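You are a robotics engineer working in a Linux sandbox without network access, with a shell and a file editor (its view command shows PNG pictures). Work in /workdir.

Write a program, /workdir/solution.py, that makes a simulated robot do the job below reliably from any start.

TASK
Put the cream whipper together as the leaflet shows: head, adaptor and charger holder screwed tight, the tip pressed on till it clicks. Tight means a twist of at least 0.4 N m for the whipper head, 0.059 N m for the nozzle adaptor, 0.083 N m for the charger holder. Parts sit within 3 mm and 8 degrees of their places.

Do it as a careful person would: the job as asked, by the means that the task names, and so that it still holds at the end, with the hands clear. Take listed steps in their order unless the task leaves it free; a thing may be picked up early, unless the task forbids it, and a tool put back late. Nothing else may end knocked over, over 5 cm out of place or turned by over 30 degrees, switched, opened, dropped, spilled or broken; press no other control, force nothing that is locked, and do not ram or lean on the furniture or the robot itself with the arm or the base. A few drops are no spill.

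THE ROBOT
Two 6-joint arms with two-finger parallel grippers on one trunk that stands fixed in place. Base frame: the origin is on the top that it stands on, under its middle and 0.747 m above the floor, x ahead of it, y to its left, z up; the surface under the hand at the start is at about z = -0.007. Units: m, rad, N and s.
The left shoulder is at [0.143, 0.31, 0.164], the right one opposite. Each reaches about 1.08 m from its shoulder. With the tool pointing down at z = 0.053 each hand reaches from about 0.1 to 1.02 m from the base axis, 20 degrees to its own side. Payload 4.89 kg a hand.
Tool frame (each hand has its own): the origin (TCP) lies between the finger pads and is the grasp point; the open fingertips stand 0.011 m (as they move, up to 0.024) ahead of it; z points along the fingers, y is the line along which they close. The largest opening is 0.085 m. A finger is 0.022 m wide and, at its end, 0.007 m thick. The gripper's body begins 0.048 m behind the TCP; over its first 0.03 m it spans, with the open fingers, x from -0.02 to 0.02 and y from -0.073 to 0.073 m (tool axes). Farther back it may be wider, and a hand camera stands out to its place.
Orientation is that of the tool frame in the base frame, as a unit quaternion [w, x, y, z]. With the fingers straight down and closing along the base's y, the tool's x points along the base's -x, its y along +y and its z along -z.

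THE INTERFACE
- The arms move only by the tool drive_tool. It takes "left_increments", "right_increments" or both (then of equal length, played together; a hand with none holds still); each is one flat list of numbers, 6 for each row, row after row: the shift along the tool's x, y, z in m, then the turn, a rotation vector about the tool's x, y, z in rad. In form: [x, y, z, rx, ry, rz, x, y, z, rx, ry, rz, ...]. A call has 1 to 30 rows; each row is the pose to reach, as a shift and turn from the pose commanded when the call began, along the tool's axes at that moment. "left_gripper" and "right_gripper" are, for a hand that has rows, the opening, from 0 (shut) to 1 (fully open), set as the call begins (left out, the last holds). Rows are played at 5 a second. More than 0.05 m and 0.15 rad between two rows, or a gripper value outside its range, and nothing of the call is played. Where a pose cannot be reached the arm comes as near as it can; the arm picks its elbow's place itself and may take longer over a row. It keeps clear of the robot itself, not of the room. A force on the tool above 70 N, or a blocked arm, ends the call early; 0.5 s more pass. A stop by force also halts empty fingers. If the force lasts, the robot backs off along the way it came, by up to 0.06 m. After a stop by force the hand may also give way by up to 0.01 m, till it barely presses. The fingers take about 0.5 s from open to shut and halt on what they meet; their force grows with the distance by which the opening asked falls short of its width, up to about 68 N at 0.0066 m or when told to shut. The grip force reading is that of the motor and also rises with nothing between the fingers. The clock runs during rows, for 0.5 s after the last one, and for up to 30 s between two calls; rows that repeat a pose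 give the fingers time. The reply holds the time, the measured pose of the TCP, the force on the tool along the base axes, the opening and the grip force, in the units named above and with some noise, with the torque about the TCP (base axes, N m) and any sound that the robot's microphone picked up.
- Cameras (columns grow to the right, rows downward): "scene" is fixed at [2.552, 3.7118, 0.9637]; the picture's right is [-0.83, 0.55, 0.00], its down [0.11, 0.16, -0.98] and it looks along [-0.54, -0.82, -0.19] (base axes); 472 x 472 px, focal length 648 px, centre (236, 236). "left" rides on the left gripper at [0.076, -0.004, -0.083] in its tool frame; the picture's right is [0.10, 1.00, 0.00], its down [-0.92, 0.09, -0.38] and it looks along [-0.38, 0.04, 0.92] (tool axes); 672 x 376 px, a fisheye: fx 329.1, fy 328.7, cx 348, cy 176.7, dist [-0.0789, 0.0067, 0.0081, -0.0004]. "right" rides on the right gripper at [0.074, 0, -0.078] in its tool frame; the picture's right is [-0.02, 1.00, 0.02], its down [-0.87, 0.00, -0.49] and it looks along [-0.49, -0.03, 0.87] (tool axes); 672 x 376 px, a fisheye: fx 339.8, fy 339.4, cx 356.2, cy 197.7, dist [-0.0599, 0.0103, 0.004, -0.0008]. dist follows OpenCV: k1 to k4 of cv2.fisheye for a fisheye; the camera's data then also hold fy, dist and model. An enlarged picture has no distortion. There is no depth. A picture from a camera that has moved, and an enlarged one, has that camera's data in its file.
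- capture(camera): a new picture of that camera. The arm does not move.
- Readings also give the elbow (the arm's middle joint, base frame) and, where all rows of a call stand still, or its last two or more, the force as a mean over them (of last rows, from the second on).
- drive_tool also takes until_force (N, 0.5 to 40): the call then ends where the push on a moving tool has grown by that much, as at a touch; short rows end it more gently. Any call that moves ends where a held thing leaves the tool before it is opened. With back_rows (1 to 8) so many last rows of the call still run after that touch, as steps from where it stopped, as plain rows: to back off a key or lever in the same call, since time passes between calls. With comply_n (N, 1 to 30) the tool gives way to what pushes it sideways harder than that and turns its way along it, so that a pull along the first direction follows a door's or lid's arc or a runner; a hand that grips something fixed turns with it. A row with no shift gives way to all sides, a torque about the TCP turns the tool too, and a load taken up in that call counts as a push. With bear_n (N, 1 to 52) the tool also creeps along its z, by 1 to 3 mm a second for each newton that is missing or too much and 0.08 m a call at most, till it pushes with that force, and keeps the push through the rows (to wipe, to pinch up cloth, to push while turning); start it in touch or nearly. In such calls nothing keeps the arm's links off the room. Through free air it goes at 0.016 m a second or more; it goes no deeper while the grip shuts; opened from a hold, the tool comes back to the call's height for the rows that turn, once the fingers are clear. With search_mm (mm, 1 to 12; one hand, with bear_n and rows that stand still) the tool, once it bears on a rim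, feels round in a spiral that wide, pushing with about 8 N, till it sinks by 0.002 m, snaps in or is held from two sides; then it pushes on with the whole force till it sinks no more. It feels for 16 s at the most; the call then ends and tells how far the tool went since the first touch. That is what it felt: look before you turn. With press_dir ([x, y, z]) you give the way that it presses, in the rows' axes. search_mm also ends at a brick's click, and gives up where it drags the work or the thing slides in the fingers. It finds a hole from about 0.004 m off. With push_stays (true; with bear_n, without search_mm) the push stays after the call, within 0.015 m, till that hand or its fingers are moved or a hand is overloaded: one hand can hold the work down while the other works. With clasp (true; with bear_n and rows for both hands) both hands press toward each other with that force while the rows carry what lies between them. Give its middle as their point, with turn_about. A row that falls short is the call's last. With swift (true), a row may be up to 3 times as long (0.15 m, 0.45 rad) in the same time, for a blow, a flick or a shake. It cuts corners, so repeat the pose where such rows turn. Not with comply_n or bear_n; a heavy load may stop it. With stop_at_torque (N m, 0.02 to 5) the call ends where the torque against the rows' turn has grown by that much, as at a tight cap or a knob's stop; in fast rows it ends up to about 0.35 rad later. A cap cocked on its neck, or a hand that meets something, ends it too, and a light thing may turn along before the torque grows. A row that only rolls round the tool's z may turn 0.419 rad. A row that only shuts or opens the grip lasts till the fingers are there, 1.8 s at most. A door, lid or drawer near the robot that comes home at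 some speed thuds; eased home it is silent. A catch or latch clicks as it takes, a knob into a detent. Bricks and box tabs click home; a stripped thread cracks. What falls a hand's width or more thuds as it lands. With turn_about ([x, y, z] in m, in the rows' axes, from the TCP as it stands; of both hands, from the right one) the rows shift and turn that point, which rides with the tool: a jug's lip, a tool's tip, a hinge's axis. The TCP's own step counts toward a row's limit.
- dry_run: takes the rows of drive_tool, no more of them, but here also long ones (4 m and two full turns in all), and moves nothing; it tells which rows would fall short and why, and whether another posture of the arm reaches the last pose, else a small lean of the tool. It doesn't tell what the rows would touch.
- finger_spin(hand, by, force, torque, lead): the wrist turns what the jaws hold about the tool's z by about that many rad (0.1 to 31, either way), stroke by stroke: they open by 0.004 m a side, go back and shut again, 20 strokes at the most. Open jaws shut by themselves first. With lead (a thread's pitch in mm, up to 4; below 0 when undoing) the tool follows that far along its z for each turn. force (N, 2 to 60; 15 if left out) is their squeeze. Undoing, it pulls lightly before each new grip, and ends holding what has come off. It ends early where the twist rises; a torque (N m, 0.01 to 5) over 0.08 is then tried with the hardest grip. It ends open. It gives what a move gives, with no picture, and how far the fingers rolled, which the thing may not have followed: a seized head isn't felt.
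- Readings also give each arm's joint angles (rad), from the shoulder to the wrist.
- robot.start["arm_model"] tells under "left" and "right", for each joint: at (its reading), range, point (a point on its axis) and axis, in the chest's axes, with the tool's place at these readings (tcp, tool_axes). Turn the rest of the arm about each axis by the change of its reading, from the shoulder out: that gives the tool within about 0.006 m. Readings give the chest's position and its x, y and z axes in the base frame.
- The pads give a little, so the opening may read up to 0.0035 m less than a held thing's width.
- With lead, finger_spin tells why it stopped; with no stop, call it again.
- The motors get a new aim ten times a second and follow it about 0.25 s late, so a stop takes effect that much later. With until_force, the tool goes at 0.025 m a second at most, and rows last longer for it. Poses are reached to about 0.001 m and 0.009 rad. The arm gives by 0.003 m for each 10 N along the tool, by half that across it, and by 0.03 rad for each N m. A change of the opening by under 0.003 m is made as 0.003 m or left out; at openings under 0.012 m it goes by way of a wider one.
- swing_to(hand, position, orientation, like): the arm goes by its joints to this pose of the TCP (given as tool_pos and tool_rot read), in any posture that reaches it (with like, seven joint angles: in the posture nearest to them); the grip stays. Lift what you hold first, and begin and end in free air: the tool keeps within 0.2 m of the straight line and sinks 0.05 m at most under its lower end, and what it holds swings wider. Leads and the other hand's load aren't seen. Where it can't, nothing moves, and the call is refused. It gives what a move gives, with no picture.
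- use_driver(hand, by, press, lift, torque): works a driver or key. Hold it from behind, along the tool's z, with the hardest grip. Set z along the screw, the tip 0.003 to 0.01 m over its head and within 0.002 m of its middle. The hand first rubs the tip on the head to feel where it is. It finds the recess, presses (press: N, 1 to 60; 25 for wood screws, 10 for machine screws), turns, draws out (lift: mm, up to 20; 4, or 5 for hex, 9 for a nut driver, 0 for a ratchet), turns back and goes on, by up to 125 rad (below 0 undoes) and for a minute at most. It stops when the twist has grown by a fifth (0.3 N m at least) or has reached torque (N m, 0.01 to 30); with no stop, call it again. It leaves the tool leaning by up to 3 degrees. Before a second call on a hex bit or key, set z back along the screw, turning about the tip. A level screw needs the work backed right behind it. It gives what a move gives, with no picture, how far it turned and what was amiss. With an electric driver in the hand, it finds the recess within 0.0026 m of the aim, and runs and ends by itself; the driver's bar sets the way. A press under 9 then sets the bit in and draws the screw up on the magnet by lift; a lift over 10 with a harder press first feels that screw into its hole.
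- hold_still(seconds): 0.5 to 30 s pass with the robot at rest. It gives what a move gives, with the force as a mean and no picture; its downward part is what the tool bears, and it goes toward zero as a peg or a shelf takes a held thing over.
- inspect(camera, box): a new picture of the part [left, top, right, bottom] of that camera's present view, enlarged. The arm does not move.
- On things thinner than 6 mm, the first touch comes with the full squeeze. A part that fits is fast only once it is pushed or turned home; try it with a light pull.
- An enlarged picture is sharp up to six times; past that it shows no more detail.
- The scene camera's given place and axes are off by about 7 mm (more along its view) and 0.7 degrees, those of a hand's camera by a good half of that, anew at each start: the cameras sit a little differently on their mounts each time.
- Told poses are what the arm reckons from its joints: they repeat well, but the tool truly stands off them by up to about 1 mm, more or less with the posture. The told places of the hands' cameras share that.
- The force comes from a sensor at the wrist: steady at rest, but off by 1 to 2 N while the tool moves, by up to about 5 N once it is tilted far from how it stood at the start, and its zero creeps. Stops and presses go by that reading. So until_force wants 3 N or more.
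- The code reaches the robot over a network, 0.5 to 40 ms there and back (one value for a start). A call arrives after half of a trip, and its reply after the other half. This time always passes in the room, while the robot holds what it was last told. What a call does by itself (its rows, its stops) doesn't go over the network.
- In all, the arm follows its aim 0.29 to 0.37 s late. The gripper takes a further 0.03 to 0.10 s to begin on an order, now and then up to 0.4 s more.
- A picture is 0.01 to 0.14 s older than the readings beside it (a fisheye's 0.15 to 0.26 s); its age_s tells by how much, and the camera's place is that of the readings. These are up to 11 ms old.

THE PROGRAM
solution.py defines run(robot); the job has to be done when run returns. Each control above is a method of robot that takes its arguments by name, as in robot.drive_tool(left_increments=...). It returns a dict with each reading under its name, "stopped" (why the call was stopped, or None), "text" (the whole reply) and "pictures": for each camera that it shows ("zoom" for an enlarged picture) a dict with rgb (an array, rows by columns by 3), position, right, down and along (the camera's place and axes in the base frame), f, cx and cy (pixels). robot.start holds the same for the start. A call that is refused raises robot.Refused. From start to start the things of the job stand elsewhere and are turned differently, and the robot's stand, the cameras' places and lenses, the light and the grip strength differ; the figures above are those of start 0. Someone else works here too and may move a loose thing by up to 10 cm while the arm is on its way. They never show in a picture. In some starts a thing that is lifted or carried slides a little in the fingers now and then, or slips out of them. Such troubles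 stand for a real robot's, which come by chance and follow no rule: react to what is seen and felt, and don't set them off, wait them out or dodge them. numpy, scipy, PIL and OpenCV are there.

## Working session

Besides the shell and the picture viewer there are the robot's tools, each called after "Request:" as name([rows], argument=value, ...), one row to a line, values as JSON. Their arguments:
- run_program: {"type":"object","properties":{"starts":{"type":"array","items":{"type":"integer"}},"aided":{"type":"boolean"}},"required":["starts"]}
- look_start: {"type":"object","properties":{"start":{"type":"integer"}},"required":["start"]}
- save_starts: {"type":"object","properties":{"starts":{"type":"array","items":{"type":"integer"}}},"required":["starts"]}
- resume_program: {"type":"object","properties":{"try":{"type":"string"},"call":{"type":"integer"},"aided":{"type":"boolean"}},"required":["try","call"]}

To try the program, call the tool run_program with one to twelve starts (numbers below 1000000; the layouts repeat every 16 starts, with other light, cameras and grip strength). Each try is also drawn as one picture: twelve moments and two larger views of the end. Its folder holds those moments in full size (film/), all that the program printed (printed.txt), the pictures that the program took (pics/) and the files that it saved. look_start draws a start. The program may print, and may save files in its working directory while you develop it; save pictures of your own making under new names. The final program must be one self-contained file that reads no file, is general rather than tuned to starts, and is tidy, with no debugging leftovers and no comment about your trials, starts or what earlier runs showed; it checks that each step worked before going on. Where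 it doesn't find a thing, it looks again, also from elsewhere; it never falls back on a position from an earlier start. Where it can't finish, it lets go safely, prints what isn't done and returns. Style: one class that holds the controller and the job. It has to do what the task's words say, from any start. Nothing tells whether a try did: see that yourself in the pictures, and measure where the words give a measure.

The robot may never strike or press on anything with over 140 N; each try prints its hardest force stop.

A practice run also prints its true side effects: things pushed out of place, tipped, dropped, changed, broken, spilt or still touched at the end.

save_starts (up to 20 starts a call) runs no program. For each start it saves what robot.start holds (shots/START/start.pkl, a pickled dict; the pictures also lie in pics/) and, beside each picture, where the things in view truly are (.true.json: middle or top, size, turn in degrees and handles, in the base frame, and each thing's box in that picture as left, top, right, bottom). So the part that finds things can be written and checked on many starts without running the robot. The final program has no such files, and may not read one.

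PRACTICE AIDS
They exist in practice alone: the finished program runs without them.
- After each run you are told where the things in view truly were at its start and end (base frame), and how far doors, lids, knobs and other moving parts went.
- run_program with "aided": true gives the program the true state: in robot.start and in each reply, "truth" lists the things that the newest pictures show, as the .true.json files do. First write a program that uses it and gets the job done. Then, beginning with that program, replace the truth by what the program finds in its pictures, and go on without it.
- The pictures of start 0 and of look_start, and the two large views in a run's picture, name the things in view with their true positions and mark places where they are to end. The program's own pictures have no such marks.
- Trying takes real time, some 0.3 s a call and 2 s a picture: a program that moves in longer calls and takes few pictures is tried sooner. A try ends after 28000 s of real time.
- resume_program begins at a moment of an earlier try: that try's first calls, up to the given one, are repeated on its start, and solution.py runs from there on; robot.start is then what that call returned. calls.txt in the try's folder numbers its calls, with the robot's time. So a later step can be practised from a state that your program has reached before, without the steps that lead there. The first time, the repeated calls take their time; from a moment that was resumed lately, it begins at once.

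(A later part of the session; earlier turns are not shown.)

```bash
cd /workdir && ls src dev && wc -l src/* && cat src/00_head.py
```

```text
dev:
base.py
cal0.py
cmpz.py
col.py
devmix.py
e1.py
e10.py
e11.py
e12.py
e13.py
e14.py
e15.py
e16.py
e17.py
e18.py
e19.py
e2.py
e20.py
e21.py
e3.py
e4.py
e5.py
e6.py
e7.py
e8.py
e9.py
exp.py
fing.py
mk.sh
mont.py
mos.py
off.py
pr.sh
rect.py
rect2.py
sv.py
t1.py
t2.py
t3.py
t4.py
t5.py
t6.py
t7.py
t8.py
t9.py
top.py
x.sh
xr.sh

src:
00_head.py
10_robot.py
20_vision.py
30_find.py
40_handle.py
  122 src/00_head.py
  367 src/10_robot.py
  269 src/20_vision.py
  265 src/30_find.py
  119 src/40_handle.py
 1142 total
"""Puts a cream whipper together with two arms: one steadies the bottle, the other fits the parts."""
import itertools
from types import SimpleNamespace

import cv2
import numpy as np
from scipy import ndimage
from scipy.spatial.transform import Rotation

MM = 0.001
UP = np.array([0.0, 0.0, 1.0])
HANDS = ("left", "right")
OTHER = {"left": "right", "right": "left"}

# The right arm; the left one is its mirror image.
MIRROR = {"left": np.array([1.0, -1.0, 1.0]), "right": np.ones(3)}
SHOULDER = np.array([0.06, -0.42, 0.164])
UPPER_ARM, FOREARM, WRIST_SIDE, WRIST_LINK, HAND_LENGTH = 0.425, 0.392, 0.134, 0.1, 0.2423
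JOINT_LOW = np.array([-1.6, -1.5, 0.25, -1.05, 0.3, -2.98])
JOINT_HIGH = np.array([2.3, 1.85, 2.78, 4.65, 2.84, 2.98])
OPEN = 0.085
JAW_PLAY = 0.012
STAND_OFF = 0.055
PICTURE = np.array([672, 376])

# The cells of the maps that are made of the table.
CELL = 0.004
MAP = np.dstack(np.meshgrid(np.arange(-0.5, 0.9, CELL), np.arange(-0.84, 0.84, CELL), [0.0], indexing="ij"))

# Half sections of the round things, upright as they go on the whipper: (radius, height) in mm.
# All sizes share one scale, which is measured.
PROFILES = {
    "bottle": [(0, 0), (28.5, 0), (28.5, 95), (27.6, 101), (22, 107.5), (22, 122), (19.2, 122), (19.2, 20), (0, 20)],
    "gasket": [(14.03, 0), (17.6, 0), (18.3, 6.5), (22, 6.5), (22, 9.4), (14.03, 9.4)],
    "head": [(23, 0), (27.1, 0), (27.1, 23.5), (24.9, 26.5), (0, 26.5), (0, 18), (23, 18)],
    "piston": [(0, 0), (2.9, 0), (3.65, 0.9), (3.65, 10), (5.72, 10), (5.72, 20.7), (4.9, 21.7), (1.85, 21.7),
               (1.85, 19), (0, 19)],
    "adaptor": [(6.9, 0), (8.7, 0), (9.5, 0.9), (9.5, 28.1), (8.7, 29), (4.05, 29), (4.05, 37.2), (3.3, 38), (2, 38),
                (2, 26), (6.9, 26)],
    "charger": [(0, 0), (3.3, 0), (3.95, 0.7), (3.95, 11.3), (6.7, 15), (8.45, 20), (8.45, 51.5), (7.3, 56.2),
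                (4, 59.9), (0, 61)],
    "holder": [(9.6, 0), (12.35, 0), (12.35, 64), (11.3, 69.3), (7, 72), (0, 72), (0, 66), (9.6, 62)],
    "tip": [(5.2, 0), (7.55, 0), (7.55, 13.3), (6.8, 17), (8, 24.7), (7.65, 31), (5.2, 39.6), (3.6, 39.6), (4.2, 1.2)],
    "valve port": [(0, 26), (6.2, 26), (6.2, 37), (5.67, 39.65), (4.8, 39.65), (4.1, 38), (4.1, 28), (0, 28)],
    "gas port": [(0, 26), (9, 26), (9, 35), (8.3, 37.8), (5.9, 37.8), (4.4, 35.8), (4.4, 27), (0, 27)],
    "lever": [(0, 0), (3.8, 0), (3.8, 15.5), (0, 15.5)],
}
PARTS = ("bottle", "gasket", "head", "piston", "adaptor", "charger", "holder", "tip")
PORTS = {"valve port": -16.05, "gas port": 15.05}
LEVER = np.array([(0, 13, 28.5), (0, 28, 29.5), (0, 40.5, 21), (0, 47.3, 5.3)])

# How much of a part's outline must be found for it to count as seen.
LEAST_FIT = {"bottle": 0.2, "gasket": 0.3, "head": 0.2, "piston": 0.17, "adaptor": 0.17, "charger": 0.17,
             "holder": 0.17, "tip": 0.17}

# Heights on a part in mm: the lowest that the fingertips may come, and the band that the pads can hold.
GRIPS = {"bottle": (77, 70, 96), "gasket": (5.2, 3, 9.4), "head": (6, 0, 23.5), "piston": (13, 10, 20.7),
         "adaptor": (13, 1, 28), "charger": (34, 20, 51.5), "holder": (44, 30, 64), "tip": (17, 20, 33)}

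# What a part goes on, and in mm from that: its axis' offset, and the heights of its foot where it
# can first touch, where it rests by itself, and where it is home.
SEATS = {"gasket": ("bottle", 0, 122, 120, 115.5), "head": ("bottle", 0, 125, 119, 110.7),
         "piston": ("head", -16.05, 39.7, 29.6, 29.6), "adaptor": ("head", -16.05, 51.3, 37, 26),
         "charger": ("head", 15.05, 37.8, 25.6, 25.6), "holder": ("head", 15.05, 86.6, 35, 27),
         "tip": ("head", -16.05, 64, 60, 55)}


def unit(v):
    return np.asarray(v, float) / np.linalg.norm(v, axis=-1, keepdims=True)


def heading(angle):
    return np.stack([np.cos(angle), np.sin(angle), np.zeros_like(angle, dtype=float)], -1)


def pose(position, z=UP, x=(1.0, 0.0, 0.0)):
    """Frames at a position with the given z axis and an x axis as near to x as can be."""
    position, z, x = np.broadcast_arrays(np.asarray(position, float), unit(z), np.asarray(x, float))
    y = unit(np.cross(z, x))
    frames = np.zeros(z.shape[:-1] + (4, 4))
    frames[..., :3, :] = np.stack([np.cross(y, z), y, z, position], -1)
    frames[..., 3, 3] = 1
    return frames


def motion(shift=(0, 0, 0), turn=(0, 0, 0)):
    frame = np.eye(4)
    frame[:3, :3] = Rotation.from_rotvec(turn).as_matrix()
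    frame[:3, 3] = shift
    return frame


def step_between(a, b):
    """The shift and turn that lead from frame a to frame b, along the axes of a."""
    change = np.linalg.inv(a) @ b
    return np.concatenate([change[..., :3, 3], Rotation.from_matrix(change[..., :3, :3]).as_rotvec()], -1)


def shifted(frame, shift):
    frame = frame.copy()
    frame[..., :3, 3] += shift
    return frame


def placed(frame, points):
    return np.asarray(points, float) @ frame[:3, :3].T + frame[:3, 3]


def seen_from(frame, points):
    return (np.asarray(points, float) - frame[:3, 3]) @ frame[:3, :3]


def grid(*axes):
    return np.stack(np.meshgrid(*axes, indexing="ij"), -1).reshape(-1, len(axes)).astype(float)


def beads(a, b, radius):
    """Balls (x, y, z, radius) that fill a rod from a to b."""
    count = int(np.linalg.norm(np.subtract(b, a)) / radius * 1.5) + 2
    return np.column_stack([np.linspace(a, b, count), np.full(count, radius)])
```

```bash
cd /workdir && cat src/10_robot.py
```

```text
class WhipperAssembler:
    """The controller and the job."""

    def __init__(self, robot):
        self.robot = robot
        self.reading = dict(robot.start)
        self.held = {hand: None for hand in HANDS}
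        self.parts = {}
        self.fitted = ["bottle"]
        self.random = np.random.default_rng(0)
        self.variety = 0.0
        self.scale = 1.0
        self.table = -0.005
        self.walls = []
        self.leaflet = np.zeros((0, 4))
        self.clutter = np.zeros((0, 4))
        self.lens, self.told_mount, self.mount, self.table_tone = {}, {}, {}, {}
        self.sections = {name: self.section(profile) for name, profile in PROFILES.items()}
        for hand in HANDS:
            picture = robot.start["pictures"].get(hand) or self.call("capture", camera=hand)["pictures"][hand]
            self.lens[hand] = {key: picture[key] for key in ("f", "fy", "cx", "cy", "dist") if key in picture}
            camera = pose(picture["position"], picture["along"], picture["right"])
            self.told_mount[hand] = self.mount[hand] = np.linalg.inv(self.tool(hand)) @ camera

    # ------------------------------------------------------------------ readings and plain moves

    def call(self, control, **arguments):
        reply = getattr(self.robot, control)(**arguments)
        self.reading.update(reply)
        return reply

    def tool(self, hand):
        turn = Rotation.from_quat(np.roll(self.reading[hand + "_tool_rot"], -1))
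        return motion(self.reading[hand + "_tool_pos"], turn.as_rotvec())

    def joints(self, hand):
        return np.delete(self.reading[hand + "_joint angles"], 2)

    def width(self, hand):
        return self.reading[hand + "_grip_width"]

    def force(self, hand):
        return np.array(self.reading[hand + "_force"])

    def drive(self, hand, rows, opening=None, **options):
        options[hand + "_increments"] = np.round(rows, 6).ravel().tolist()
        if opening is not None:
            options[hand + "_gripper"] = float(np.clip(opening / OPEN, 0, 1))
        return self.call("drive_tool", **options)

    def set_jaws(self, hand, opening):
        self.drive(hand, np.zeros((1, 6)), opening)

    def rest(self):
        self.call("hold_still", seconds=0.5)

    def slide(self, hand, goal, speed=0.1, **options):
        """Moves the tool along a straight line."""
        step = step_between(self.tool(hand), goal)
        count = max(np.linalg.norm(step[:3]) * 5 / speed, np.linalg.norm(step[3:]) / 0.13)
        count = int(np.clip(np.ceil(count), 1, 30))
        return self.drive(hand, np.outer(np.arange(1, count + 1) / count, step), **options)

    def lower(self, hand, distance, speed=0.1, **options):
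        return self.slide(hand, shifted(self.tool(hand), -UP * distance), speed, **options)

    def touch(self, hand, distance, speed=0.012):
        """Lowers the tool until it meets something; tells whether it did."""
        return bool(self.lower(hand, distance, speed, until_force=4)["stopped"])

    def press(self, hand, force, rows=8, **options):
        """Bears straight down."""
        way = (-UP @ self.tool(hand)[:3, :3]).tolist()
        return self.drive(hand, np.zeros((rows, 6)), bear_n=force, press_dir=way, **options)

    def align(self, hand, goal, tolerance=0.35 * MM):
        """Moves along a straight line and takes out what the arm leaves over sideways."""
        if self.slide(hand, goal)["stopped"]:
            raise RuntimeError(f"the {hand} hand was stopped")
        for _ in range(6):
            tool = self.tool(hand)
            miss = (goal - tool)[:3, 3] * [1, 1, 0]
            if np.linalg.norm(miss) < tolerance:
                break
            self.drive(hand, [np.r_[0.7 * miss @ tool[:3, :3], 0, 0, 0]] * 2)
            tolerance += 0.04 * MM

    def settle_at(self, hand, goal, speed=0.1):
        """Moves along a straight line and corrects what the arm leaves over."""
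        for _ in range(3):
            if self.slide(hand, goal, speed)["stopped"]:
                raise RuntimeError(f"the {hand} hand met something")
            self.rest()
            left = step_between(self.tool(hand), goal)
            if np.linalg.norm(left[:3]) < 0.25 * MM and np.linalg.norm(left[3:5]) < 0.004:
                break

    def roll(self, hand, angle, rate=0.4, sink=0.0, **options):
        count = int(np.clip(np.ceil(abs(angle) / rate), 1, 30))
        return self.drive(hand, np.outer(np.arange(1, count + 1) / count, [0, 0, sink, 0, 0, angle]), **options)

    def follow(self, hand, route):
        """Plays a finely sampled route of joint angles as rows."""
        frames = self.skeleton(hand, route)[0]
        steps = step_between(frames[:-1], frames[1:])
        effort = np.max([np.linalg.norm(steps[:, :3], axis=1) / 0.04, np.linalg.norm(steps[:, 3:], axis=1) / 0.11,
                         np.abs(np.diff(route, axis=0)).max(1) / 0.15], axis=0)
        effort = np.concatenate([[0], np.cumsum(effort + 1e-9)])
        marks = np.linspace(0, effort[-1], int(np.ceil(effort[-1])) + 1)[1:]
        frames = self.skeleton(hand, np.column_stack([np.interp(marks, effort, q) for q in route.T]))[0]
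        for first in range(0, len(frames), 18):
            chunk = frames[first:first + 18]
            reply = self.drive(hand, step_between(self.tool(hand), chunk))
            if reply["stopped"] or np.linalg.norm(self.tool(hand)[:3, 3] - chunk[-1, :3, 3]) > 0.008:
                raise RuntimeError(f"the {hand} arm did not get through")

    # ------------------------------------------------------------------ the arms' geometry

    @staticmethod
    def skeleton(hand, q):
        """Tool frames and links (start, end, radius) for rows of joint angles."""
        q = np.atleast_2d(q)
        ahead, side = heading(q[:, 0]), heading(q[:, 0] + np.pi / 2)

        def leaning(angle):
            return np.sin(angle)[:, None] * ahead + np.cos(angle)[:, None] * UP

        pitch = q[:, 1] + q[:, 2] - q[:, 3]
        shoulder = np.tile(SHOULDER, (len(q), 1))
        elbow = shoulder + UPPER_ARM * leaning(q[:, 1])
        wrist = elbow + FOREARM * leaning(q[:, 1] + q[:, 2])
        link = leaning(pitch + np.pi / 2)
        knuckle = wrist + WRIST_SIDE * side
        centre = knuckle + WRIST_LINK * link
        z = np.sin(q[:, 4:5]) * leaning(pitch + np.pi) + np.cos(q[:, 4:5]) * side
        x = -link * np.cos(q[:, 5:]) - np.cross(z, link) * np.sin(q[:, 5:])
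        links = [(shoulder - 0.12 * UP, shoulder + 0.02 * UP, 0.066),
                 (shoulder + 0.04 * side, shoulder + 0.158 * side, 0.062),
                 (shoulder + 0.138 * side, elbow + 0.138 * side, 0.052),
                 (elbow + 0.01 * side, elbow + 0.155 * side, 0.06),
                 (elbow + 0.007 * side, wrist + 0.007 * side, 0.041),
                 (wrist - 0.018 * side, knuckle, 0.042),
                 (knuckle - 0.022 * link, centre, 0.042),
                 (centre - 0.022 * z, centre + 0.12 * z, 0.042)]
        mirror = MIRROR[hand]
        frames = pose((centre + HAND_LENGTH * z) * mirror, z * mirror, x * mirror)
        return frames, [(a * mirror, b * mirror, radius) for a, b, radius in links]

    @staticmethod
    def solve(hand, frames):
        """Joint angles for tool frames, elbow up; NaN where the arm can't comfortably reach."""
        frames = np.reshape(frames, (-1, 4, 4))
        x, z, position = (frames[:, :3, column] * MIRROR[hand] for column in (0, 2, 3))
        centre = position - HAND_LENGTH * z - SHOULDER
        radius = np.hypot(centre[:, 0], centre[:, 1])
        with np.errstate(invalid="ignore"):
            base = np.arctan2(centre[:, 1], centre[:, 0]) - np.arcsin(WRIST_SIDE / radius)
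            ahead, side = heading(base), heading(base + np.pi / 2)
            pitch = np.arctan2(-np.sum(z * ahead, 1), -z[:, 2])
            link = np.cos(pitch)[:, None] * ahead - np.sin(pitch)[:, None] * UP
            wrist = centre - WRIST_LINK * link
            out, up = np.sum(wrist * ahead, 1), wrist[:, 2]
            elbow = np.arccos((out ** 2 + up ** 2 - UPPER_ARM ** 2 - FOREARM ** 2) / (2 * UPPER_ARM * FOREARM))
            lift = np.arctan2(out, up) - np.arctan2(FOREARM * np.sin(elbow), UPPER_ARM + FOREARM * np.cos(elbow))
            roll = np.arctan2(-np.sum(x * np.cross(z, link), 1), -np.sum(x * link, 1))
            q = np.column_stack([base, lift, elbow, lift + elbow - pitch, np.arccos(np.sum(z * side, 1)), roll])
            q[~(np.all((q >= JOINT_LOW) & (q <= JOINT_HIGH), 1) & (radius > 0.17))] = np.nan
        return q

    @staticmethod
    def fingertip(opening):
        """How far the fingertips stand ahead of the tool's origin."""
        return np.sqrt(0.0572 ** 2 - (opening / 2 - 0.0055) ** 2) - 0.0323

    def hand_boxes(self, hand, opening, closed=None):
        """The hand as boxes (low corner, high corner), with the fingers anywhere from opening to closed."""
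        closed = opening if closed is None else closed
        inner, outer = closed / 2, opening / 2
        near, far = self.fingertip(opening), self.fingertip(closed)
        finger = np.array([[(-0.011, inner, near - 0.038), (0.011, outer + 0.0075, far)],
                           [(-0.008, inner, near - 0.038), (0.008, outer + 0.014, far - 0.004)],
                           [(-0.0135, inner, near - 0.055), (0.0135, outer + 0.031, far - 0.041)],
                           [(-0.0195, inner + 0.003, near - 0.065), (0.0195, outer + 0.016, far - 0.038)]])
        twin = np.sort(finger * [1, -1, 1], axis=1)
        camera = placed(self.mount[hand], (0, 0, -0.016))
        body = [[(-0.02, -0.074, -0.1), (0.02, 0.074, -0.048)],
                [(-0.038, -0.044, -0.13), (0.038, 0.044, -0.1)],
                [(-0.056, -0.018, -0.124), (-0.03, 0.018, -0.085)],
                [camera - 0.018, camera + 0.018]]
        return np.concatenate([finger, twin, body])

    def arm_balls(self, hand, q=None, opening=None):
        frames, links = self.skeleton(hand, self.joints(hand) if q is None else q)
        balls = [beads(a[0], b[0], radius + 0.012) for a, b, radius in links]
        for low, high in self.hand_boxes(hand, self.width(hand) if opening is None else opening):
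            radius = min(0.012, np.min(high - low) / 2)
            axes = [np.linspace(a + radius, b - radius, int((b - a) / 0.02) + 1) for a, b in zip(low, high)]
            points = placed(frames[0], grid(*axes))
            balls.append(np.column_stack([points, np.full(len(points), radius + 0.004)]))
        return np.vstack(balls)

    def profile(self, name):
        return np.array(PROFILES[name]) * MM * self.scale

    def radius(self, name):
        return self.profile(name)[:, 0].max()

    def length(self, name):
        return self.profile(name)[:, 1].max()

    def middle(self, name, frame):
        return placed(frame, UP * self.length(name) / 2)

    def part_balls(self, name, frame):
        radius, length = self.radius(name), self.length(name)
        if radius < 0.018:
            balls = beads(UP * radius * 0.5, UP * (length - radius * 0.6), radius * 1.05)
        else:
            small = min(length / 2, 0.01)
            heights = np.linspace(small, length - small, int(length / 0.012) + 1)
            radii = np.where(heights > 0.108 * self.scale, self.radius("gasket"), radius) - small
            ring = heading(np.arange(14) * np.pi / 7)
            balls = np.array([(*(r * way + h * UP), small * 1.1) for r, h in zip(radii, heights) for way in ring])
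        if name == "head":
            extras = [beads(a, b, 5) for a, b in zip(LEVER, LEVER[1:])] + [[(x, 0, 32, 10)] for x in PORTS.values()]
            balls = np.vstack([balls, np.vstack(extras) * MM * self.scale])
        return np.column_stack([placed(frame, balls[:, :3]), balls[:, 3]])

    @staticmethod
    def mast():
        return np.vstack([beads((0, 0, 0), (0, 0, 0.03), 0.057), beads((0, 0, 0.08), (-0.09, 0, 0.1), 0.048),
                          beads((-0.04, 0, 0.1), (-0.13, 0, 0.85), 0.05)])

    def surroundings(self, without=()):
        """Balls that fill all that stands on the table, but for the arms and the named parts."""
        carried = [grip.name for grip in self.held.values() if grip and grip.carried]
        balls = [self.leaflet, self.clutter, self.mast()]
        balls += [self.part_balls(name, frame) for name, frame in self.parts.items()
                  if name not in without and name not in carried]
        return np.vstack(balls)

    def obstacles(self, hand, without=()):
        return np.vstack([self.surroundings(without), self.arm_balls(OTHER[hand])])

    def floor(self, points):
        """The height of the table, or of an arm's foot plate, under points."""
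        on_plate = (np.abs(points[..., 0] - SHOULDER[0]) < 0.093) & (np.abs(np.abs(points[..., 1]) + SHOULDER[1]) < 0.093)
        return self.table + 0.012 * on_plate

    def clearance(self, hand, q, balls, opening=None, closed=None, load=None, table_slack=0.0):
        """The room that is left round an arm for each row of joint angles, up to 0.05 m; below 0 it touches."""
        q = np.atleast_2d(q)
        result = np.full(len(q), -1.0)
        valid = ~np.isnan(q[:, 0])
        if not valid.any():
            return result
        frames, links = self.skeleton(hand, q[valid])
        boxes = self.hand_boxes(hand, self.width(hand) if opening is None else opening, closed)
        centres, radii = balls[:, :3], balls[:, 3]
        squares = np.sum(centres ** 2, 1)

        def to_base(points):
            return np.einsum("nij,kj->nki", frames[:, :3, :3], points) + frames[:, None, :3, 3]

        def squared_distance(a):
            return np.maximum(squares - 2 * a @ centres.T + np.sum(a * a, 1)[:, None], 0)

        corners = np.vstack([grid(*box.T) for box in boxes])
        slack, corners = table_slack * (corners[:, 2] > 0), to_base(corners)
        gaps = [np.full(len(frames), 0.05), (corners[..., 2] - self.floor(corners) + slack).min(1)]
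        gaps += [distance - (corners @ normal).max(1) for normal, distance in self.walls]
        for a, b, radius in links[1:]:
            span = np.linalg.norm(b[0] - a[0])
            along = (b - a) @ centres.T / span - np.sum(a * (b - a), 1)[:, None] / span
            nearest = np.clip(along, 0, span)
            distance = np.sqrt(np.maximum(squared_distance(a) - nearest * (2 * along - nearest), 0))
            gaps.append((distance - radii).min(1) - radius - 0.006)
            gaps.append(np.minimum(a[:, 2], b[:, 2]) - radius - self.table - 0.015)
            gaps += [d - np.maximum(a @ normal, b @ normal) - radius for normal, d in self.walls]
        outer = np.concatenate([corners] + [np.stack([a, (a + b) / 2, b], 1) for a, b, _ in links[5:]], 1)
        padding = np.r_[np.full(corners.shape[1], 0.015), np.full(9, 0.055)]
        for index, (a, b, radius) in enumerate(links[:5]):
            count = corners.shape[1] if index == 4 else len(padding)
            offset, span = outer[:, :count] - a[:, None], (b - a)[:, None]
            part = np.clip(np.sum(offset * span, 2) / np.sum(span * span, 2), 0, 1)
            gaps.append((np.linalg.norm(offset - part[..., None] * span, axis=2) - padding[:count]).min(1) - radius)
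        gap = np.min(gaps, 0)
        rows, near = np.nonzero(squared_distance(to_base([(0.02, 0, -0.06)])[:, 0]) < (radii + 0.15) ** 2)
        local = np.einsum("nji,nj->ni", frames[rows, :3, :3], centres[near] - frames[rows, :3, 3])
        for low, high in boxes:
            np.minimum.at(gap, rows, np.linalg.norm(local - np.clip(local, low, high), axis=1) - radii[near])
        if load is not None:
            for point, radius in zip(to_base(load[:, :3]).transpose(1, 0, 2), load[:, 3]):
                gap = np.minimum(gap, (np.sqrt(squared_distance(point)) - radii).min(1) - radius)
                gap = np.minimum(gap, point[:, 2] - radius - self.floor(point) + table_slack)
        result[valid] = gap
        return result

    def load(self, hand):
        grip = self.held[hand]
        return self.part_balls(grip.name, grip.frame) if grip else None

    # ------------------------------------------------------------------ routes

    @staticmethod
    def joint_line(a, b):
        return np.linspace(a, b, int(np.max(np.abs(b - a) * [1, 1, 1, 0.5, 0.5, 0.3]) / 0.025) + 2)

    def straight_line(self, hand, frame, shift):
        count = int(np.linalg.norm(shift) / 0.012) + 2
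        return self.solve(hand, shifted(np.tile(frame, (count, 1, 1)), np.linspace(0, 1, count)[:, None] * shift))

    def plan(self, hand, goal, low=False):
        """A free route to the goal's joint angles: up, across and down; None if there is none."""
        start, balls, load = self.joints(hand), self.obstacles(hand), self.load(hand)
        ends = self.skeleton(hand, [start, goal])[0]
        room = self.clearance(hand, [start, goal], balls, load=load)
        if room[1] < 0:
            return None

        def leg(end, height):
            line = self.straight_line(hand, ends[end], UP * max(height - ends[end, 2, 3], 0))
            line[0] = (start, goal)[end]
            free = self.clearance(hand, line, balls, load=load) >= min(room[end], 0.004) - 0.001
            return line[:max(np.argmin(np.append(free, False)), 1)]

        lowest = ends[:, 2, 3].min() if low else max(ends[:, 2, 3].min(), self.table + 0.17)
        legs = [(leg(0, lowest + extra), leg(1, lowest + extra)) for extra in (0, 0.05, 0.1, 0.16, 0.24, 0.34)]
        random = np.random.default_rng(0)
        for wanted, detours in ((0.02, 0), (0.008, 0), (0.008, 25), (0.002, 25)):
            for _, (up, down) in itertools.product(range(max(detours, 1)), legs):
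                via = (up[-1] + down[-1]) / 2
                if detours:
                    via += random.normal(size=6) * [0.4, 0.35, 0.35, 0, 0, 0.5]
                    via[3] += via[1] + via[2] - (up[-1] + down[-1])[1:3].sum() / 2
                    if np.any(via < JOINT_LOW) or np.any(via > JOINT_HIGH):
                        continue
                across = np.vstack([self.joint_line(up[-1], via), self.joint_line(via, down[-1])])
                if self.clearance(hand, across[3::6], balls, load=load).min() < min(room[0], 0) - 0.001:
                    continue
                gap = self.clearance(hand, across, balls, load=load)
                ramp = np.arange(len(gap)) * 0.0005 - 0.002
                if np.all(gap >= np.minimum(wanted, np.minimum(gap[0] + ramp, gap[-1] + ramp[::-1]))):
                    return np.vstack([up, across, down[::-1]])
        return None

    def travel(self, hand, goal, low=False):
        """Takes the arm to a tool frame or to joint angles; False if no free route leads there."""
        goal = self.solve(hand, goal)[0] if np.ndim(goal) == 2 else goal
        route = None if np.isnan(goal[0]) else self.plan(hand, goal, low)
        if route is not None:
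            self.follow(hand, route)
        return route is not None

    def go(self, hand, goal, low=False):
        if not self.travel(hand, goal, low):
            raise RuntimeError(f"the {hand} arm found no free way")

    def park(self, hand):
        """Draws an arm up and aside."""
        for base in (-0.3, 0.0, 0.3, 0.6):
            posture = np.array([base, -0.2, 0.95, 0.75, np.pi / 2, 0.0])
            if np.abs(self.joints(hand) - posture).max() < 0.02:
                return
            if self.clearance(hand, posture, self.surroundings())[0] > 0.03 and self.travel(hand, posture):
                return
```

```bash
cd /workdir && cat src/20_vision.py
```

```text
    # ------------------------------------------------------------------ pictures

    def make_view(self, hand, picture):
        """A picture with its true camera pose and its colours relative to the table's."""
        tool = pose(picture["position"], picture["along"], picture["right"]) @ np.linalg.inv(self.told_mount[hand])
        rgb = picture["rgb"][..., :3].astype(np.float32)
        smooth = cv2.GaussianBlur(rgb, (0, 0), 0.7 if "dist" in picture else 1.1)
        mix = np.array([[1, 0, 1 / 3], [-1, -1, 1 / 3], [0, 1, 1 / 3]], np.float32)
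        view = SimpleNamespace(hand=hand, lens=picture, tool=tool, camera=tool @ self.mount[hand],
                               opening=self.width(hand), colour=smooth @ mix * np.float32([1.2, 1.2, 1]),
                               tone=np.log(smooth + 12) @ mix, size=np.array(rgb.shape[1::-1]))
        if hand in self.table_tone:
            self.balance(view)
        if "dist" in picture:
            view.clear = ~self.robot_cover(view)
        return view

    def balance(self, view):
        """Takes the table's tone out of a view."""
        tone = view.tone[::6, ::6].reshape(-1, 3) - self.table_tone[view.hand]
        bare = tone[np.all(np.abs(tone) < [0.06, 0.06, 0.6], 1)]
        view.tone -= self.table_tone[view.hand] + (np.median(bare, 0) if len(bare) > 0.15 * len(tone) else 0)

    def look(self, hand):
        return self.make_view(hand, self.call("capture", camera=hand)["pictures"][hand])

    def zoom(self, hand, point, radius):
        """An enlarged picture of a ball round the point."""
        camera = self.tool(hand) @ self.mount[hand]
        middle = self.project(SimpleNamespace(camera=camera, lens=self.lens[hand]), point)
        half = max(self.lens[hand]["f"] * radius / np.linalg.norm(point - camera[:3, 3]), 45)
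        middle = np.clip(middle, 20, PICTURE - 20)
        box = np.clip([middle - half, middle + half], 0, PICTURE).astype(int).ravel().tolist()
        return self.make_view(hand, self.call("inspect", camera=hand, box=box)["pictures"]["zoom"])

    @staticmethod
    def project(view, points):
        lens, local = view.lens, seen_from(view.camera, points)
        if "dist" in lens:
            across = np.hypot(local[..., 0], local[..., 1]) + 1e-12
            angle = np.minimum(np.arctan2(across, local[..., 2]), 1.6)
            gain = angle * np.polyval([*lens["dist"][::-1], 1], angle ** 2) / across
        else:
            gain = 1 / np.maximum(local[..., 2], 1e-3)
        focal = [lens["f"], lens.get("fy", lens["f"])]
        return local[..., :2] * gain[..., None] * focal + [lens["cx"] - 0.5, lens["cy"] - 0.5]

    @staticmethod
    def sample(image, pixels, outside=None):
        """The image's values at an array of pixel positions."""
        flat = pixels.reshape(-1, 2).astype(np.float32)
        sheet = np.resize(flat, (len(flat) // 1024 + 1, 1024, 2))
        border = cv2.BORDER_REPLICATE if outside is None else cv2.BORDER_CONSTANT
        values = cv2.remap(image, sheet, None, cv2.INTER_LINEAR, borderMode=border, borderValue=(outside or 0,) * 4)
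        return values.reshape((-1,) + image.shape[2:])[:len(flat)].reshape(pixels.shape[:-1] + image.shape[2:])

    @staticmethod
    def likeness(name, tone):
        """From 0 to 1, how well a tone suits a part."""
        red, blue, light = np.moveaxis(tone, -1, 0)
        margins = {
            "gasket": lambda: [(blue - 0.2) / 0.15, (blue + 0.8 * red - 0.03) / 0.1, (-red - 0.06) / 0.1],
            "piston": lambda: [(red - 0.33) / 0.2, (red + blue - 0.12) / 0.2],
            "adaptor": lambda: [(-blue - 0.25) / 0.25, (-blue - red - 0.05) / 0.2],
            "charger": lambda: [(blue - red - 0.17) / 0.16, (-red - 0.08) / 0.1, (0.08 - 0.8 * red - blue) / 0.1],
            "holder": lambda: [(-light - 0.5) / 0.3, (red + 0.02) / 0.08, (0.3 - np.hypot(red - 0.1, blue)) / 0.1],
            "tip": lambda: [(red - 0.055) / 0.06, (light + 0.1) / 0.25, (0.25 - np.hypot(red - 0.1, blue)) / 0.1],
            "lever": lambda: [(-light - 0.5) / 0.3, (0.3 - np.hypot(red - 0.1, blue)) / 0.1],
        }
        return np.clip(0.5 + np.min(margins[name](), 0), 0, 1) if name in margins else None

    def behind_fingers(self, view, points):
        eye, ends = self.mount[view.hand][:3, 3], seen_from(view.tool, points)
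        boxes = self.hand_boxes(view.hand, view.opening)[:9] + np.array([[-1], [1]]) * 0.4 * MM
        reach = (boxes[:, :, None] - eye) / (ends - eye + 1e-12)
        enter, leave = reach.min(1).max(2), reach.max(1).min(2)
        return np.any((enter < leave) & (enter < 1), 0)

    # ------------------------------------------------------------------ outlines and their fit

    @staticmethod
    def section(profile):
        """A profile's inside as a picture with five pixels to the mm."""
        image = np.zeros((700, 200), np.uint8)
        cv2.fillPoly(image, [np.round((np.array(profile) + [0, 2]) * 5).astype(np.int32)], 1)
        return cv2.erode(image, np.ones((3, 3))).astype(bool)

    @staticmethod
    def contour(profile, eye, spacing):
        """Rows of point, tangent, outward direction and rim flag for the edges of a round thing."""
        corner = np.array(profile, float)
        side = np.roll(corner, -1, 0) - corner
        normal = unit(side)[:, ::-1] * [1, -1]
        distance, bearing = np.hypot(eye[0], eye[1]) + 1e-9, np.arctan2(eye[1], eye[0])
        rows = []
        for i, (radius, height) in enumerate(corner):
            before, after = normal[i - 1], normal[i]
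            if radius > 0:
                angle = np.linspace(0, 2 * np.pi, max(int(2 * np.pi * radius / spacing), 12), endpoint=False)
                faces = [n[0] * (distance * np.cos(angle) - radius) + n[1] * (eye[2] - height) for n in (before, after)]
                convex = before[0] * after[1] > before[1] * after[0]
                rim = (faces[0] * faces[1] < 0) & convex
                crease = (np.minimum(*faces) > 0) & (before @ after < 0.8) & convex
                way, mean = heading(angle + bearing), before + after
                rows.append(np.column_stack([way * radius + UP * height, np.cross(UP, way),
                                             way * mean[0] + UP * mean[1], rim])[rim | crease])
            cosine = (after[0] * radius + after[1] * (height - eye[2])) / (after[0] * distance + 1e-12)
            if after[0] > 0 and abs(cosine) < 1:
                count = max(int(np.linalg.norm(side[i]) / spacing), 1)
                line = corner[i] + (np.arange(count)[:, None] + 0.5) / count * side[i]
                for sign in (-1, 1):
                    plane = np.array([heading(bearing + sign * np.arccos(cosine)), UP])
                    rest = np.r_[unit(side[i]) @ plane, after @ plane, 1]
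                    rows.append(np.column_stack([line @ plane, np.tile(rest, (count, 1))]))
        return np.vstack(rows)

    @staticmethod
    def solids(name):
        """The round things that make up a part, each with its frame in mm."""
        found = [(name, np.eye(4))]
        if name == "head":
            found += [(port, motion((x, 0, 0))) for port, x in PORTS.items()]
            found += [("lever", pose(a, b - a)) for a, b in zip(LEVER, LEVER[1:])]
        return found

    def outline(self, solids, view, frame):
        """The edges of solids that a view can see: points, tangents, outward directions, and whose rim each is."""
        inverse = np.linalg.inv(frame)
        eye = placed(inverse, view.camera[:3, 3])
        rows, owners = [], []
        for name, local in solids:
            spacing = 0.6 + max(radius for radius, _ in PROFILES[name]) / 16
            edge = self.contour(PROFILES[name], seen_from(local, eye), spacing)
            if name == "lever":
                edge = edge[edge[:, 5] > 0.9]
            if name == "bottle":
                edge = edge[(edge[:, 2] > 120) | (np.arange(len(edge)) % 3 == 0)]
            turn = local[:3, :3].T
            rows.append(np.hstack([placed(local, edge[:, :3]), edge[:, 3:6] @ turn, edge[:, 6:9] @ turn]))
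            owners.append(np.where(edge[:, 9] > 0, name, ""))
        rows, owners = np.vstack(rows), np.concatenate(owners)
        rays = rows[:, None, :3] + np.geomspace(0.8, 90, 44)[:, None] * unit(eye - rows[:, None, :3])
        points = placed(frame, rows[:, :3])
        hidden = self.behind_fingers(view, points)
        for name, local in solids:
            x, y, z = np.moveaxis(seen_from(local, rays), -1, 0)
            cell = np.clip(z * 5 + 10.5, 0, 699).astype(int), np.minimum(np.hypot(x, y) * 5 + 0.5, 199).astype(int)
            hidden |= self.sections[name][cell].any(1)
        turn = frame[:3, :3].T
        return points[~hidden], rows[~hidden, 3:6] @ turn, rows[~hidden, 6:9] @ turn, owners[~hidden]

    def edge_candidates(self, view, pixels, normals, owners, reach):
        """Along each normal, the offsets and strengths of the three best edges."""
        offsets = np.arange(-reach - 4, reach + 5)
        line = pixels[:, None] + offsets[:, None] * normals[:, None]
        along = normals[:, None, ::-1] * [1, -1]
        strips = [self.sample(view.colour, line + along * k) for k in (-2, 0, 2)]
        slope = np.linalg.norm(np.gradient(np.mean(strips, 0), axis=1), axis=2)
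        askew = np.linalg.norm(strips[2] - strips[0], axis=2) / 4
        strength = np.maximum(slope - 1.2 * askew - 0.4, 0)
        strength = (strength / (strength + 2.5))[:, 4:-4]
        for name in set(owners):
            mine = owners == name
            like = self.likeness(name, self.sample(view.tone, line[mine]))
            if like is not None:
                strength[mine] *= 0.3 + 0.7 * like[:, :-8] * (1 - like[:, 8:])
        low, middle, high = slope[:, 3:-5], slope[:, 4:-4], slope[:, 5:-3]
        strength[(middle < low) | (middle <= high)] = 0
        exact = offsets[4:-4] + np.clip((high - low) / np.maximum(4 * middle - 2 * low - 2 * high, 1e-6), -0.5, 0.5)
        best = np.argsort(-strength, axis=1)[:, :3]
        return np.take_along_axis(exact, best, 1), np.take_along_axis(strength, best, 1)

    @staticmethod
    def consensus(slopes, offsets, strengths, state, tolerance, draws):
        """The change of a pose's parameters that brings most outline points onto edges."""
        count, size = slopes.shape
        changes = np.zeros((1, size))

        def agreement(trials):
            miss = offsets - (trials @ slopes.T)[..., None]
            return strengths / (1 + (miss / tolerance) ** 2 / 2) ** 2

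        def score(trials):
            return agreement(trials).max(2).mean(1) - 0.004 * np.sum((state + trials) ** 2, 1)

        def least_squares(weights, rows, targets):
            weighted = (rows * weights[..., None]).transpose(0, 2, 1)
            right = weighted @ targets[..., None] - tolerance ** 2 * state[:, None]
            return np.linalg.solve(weighted @ rows + tolerance ** 2 * np.eye(size), right)[..., 0]

        if draws:
            chance = strengths.ravel().astype(float) ** 3 + 1e-9
            drawn = np.random.default_rng(0).choice(3 * count, (draws, max(size - 1, 2)), p=chance / chance.sum())
            trials = least_squares(np.ones(drawn.shape), slopes[drawn // 3], offsets.ravel()[drawn])
            changes = np.vstack([changes, trials[np.argsort(-score(trials))[:24]]])
        for _ in range(8):
            match = agreement(changes)
            changes = least_squares(match.max(2), slopes[None], offsets[np.arange(count), match.argmax(2)])
        best = changes[np.argmax(score(changes))]
        return best, agreement(best[None]).max(2).mean()

    def fit(self, views, outline, frame, pivot, spread):
        """Moves a frame until the outline lies on the views' edges.

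        The spread tells how unsure the frame is: three shifts and three turns along the pivot's
        axes, then its scale. Gives the frame and, from 0 to 1, how much of the outline was found.
        """
        basis = np.diag(spread)[np.asarray(spread) > 0]
        state, quality = np.zeros(len(basis)), 0.0

        def moved(values):
            change = values @ basis
            return pivot @ motion(change[:3], change[3:6]) @ np.diag([1 + change[6]] * 3 + [1]) @ np.linalg.inv(pivot)

        for sigmas, draws in ((2.5, 700), (1.0, 400), (0.3, 200), (0, 0)):
            here = moved(state)
            nudges = [moved(state + 0.01 * axis) @ np.linalg.inv(here) for axis in np.eye(len(basis))]
            lines = []
            for view in views:
                points, tangents, outwards, owners = outline(view, here @ frame)
                pixels = self.project(view, points)
                normals = unit(self.project(view, points + 0.01 * tangents) - pixels + 1e-12)[:, ::-1] * [1, -1]
                normals *= np.sign(np.sum((self.project(view, points + 0.01 * outwards) - pixels) * normals, 1))[:, None]
                slopes = np.column_stack([np.sum((self.project(view, placed(nudge, points)) - pixels) * normals, 1)
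                                          for nudge in nudges]) * 100
                inside = np.all((pixels > 3) & (pixels < view.size - 4), 1)
                if inside.sum() >= 8:
                    lines.append((view, pixels[inside], normals[inside], owners[inside], slopes[inside]))
            if not lines:
                return frame, 0.0
            slopes = np.vstack([line[4] for line in lines])
            reach = int(np.clip(sigmas * np.percentile(np.linalg.norm(slopes, axis=1), 70), 4, 110))
            offsets, strengths = map(np.vstack, zip(*(self.edge_candidates(*line[:4], reach) for line in lines)))
            change, quality = self.consensus(slopes, offsets, strengths, state, max(1.5, reach / 14), draws)
            state += change
        return moved(state) @ frame, quality

    def fit_solids(self, views, solids, frame, pivot, spread):
        """Fits a part's outline: its frame, how much of the outline was found, and its scale."""
        sized = frame @ np.diag([MM * self.scale] * 3 + [1])
        sized, quality = self.fit(views, lambda view, at: self.outline(solids, view, at), sized, pivot, spread)
        return pose(sized[:3, 3], sized[:3, 2], sized[:3, 0]), quality, np.linalg.norm(sized[:3, 2]) / MM

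    def pad_outline(self, view, frame):
        """The edges of the finger pads, in the form that outline gives; the frame is the tool's, in mm."""
        inner, tip = view.opening / 2 / MM + 0.15, self.fingertip(view.opening) / MM
        outer, seam, base = inner + 6.6, inner + 1.58, tip - 37.5
        edges = [((11, outer, base + 2), (11, outer, tip - 5), (0, 1, 0), ""),
                 ((11, seam, base + 2), (11, seam, tip - 5), (0, 1, 0), ""),
                 ((11, seam, base), (11, outer, base), (0, 0, -1), ""),
                 ((-6, inner, tip), (6, inner, tip), (0, -1, 1), "lever"),
                 ((-11, inner, base + 2), (-11, inner, tip - 5), (-1, -1, 0), "lever"),
                 ((-11, inner + 0.3, base), (-11, inner + 2, base), (-1, 0, -1), "")]
        rows, owners = [], []
        for (start, end, outward, owner), sign in itertools.product(edges, (-1, 1)):
            start, end, outward = np.array([start, end, outward]) * [1, sign, 1]
            for point in np.linspace(start, end, 14):
                rows.append([placed(frame, point), frame[:3, :3] @ unit(end - start), frame[:3, :3] @ outward])
                owners.append(owner)
        return (*np.array(rows).transpose(1, 0, 2), np.array(owners))

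    def fit_mount(self, views):
        """Where a camera truly sits on its hand, from pictures of the finger pads, and how well they were seen."""
        tool = views[0].tool
        sized = tool @ np.diag([MM, MM, MM, 1])
        for spread in ([4 * MM] * 3 + [0.008] * 3 + [0], [1 * MM] * 3 + [0.006] * 3 + [0]):
            sized, quality = self.fit(views, self.pad_outline, sized, tool, spread)
        return np.linalg.inv(pose(sized[:3, 3], sized[:3, 2], sized[:3, 0])) @ views[0].camera, quality
```

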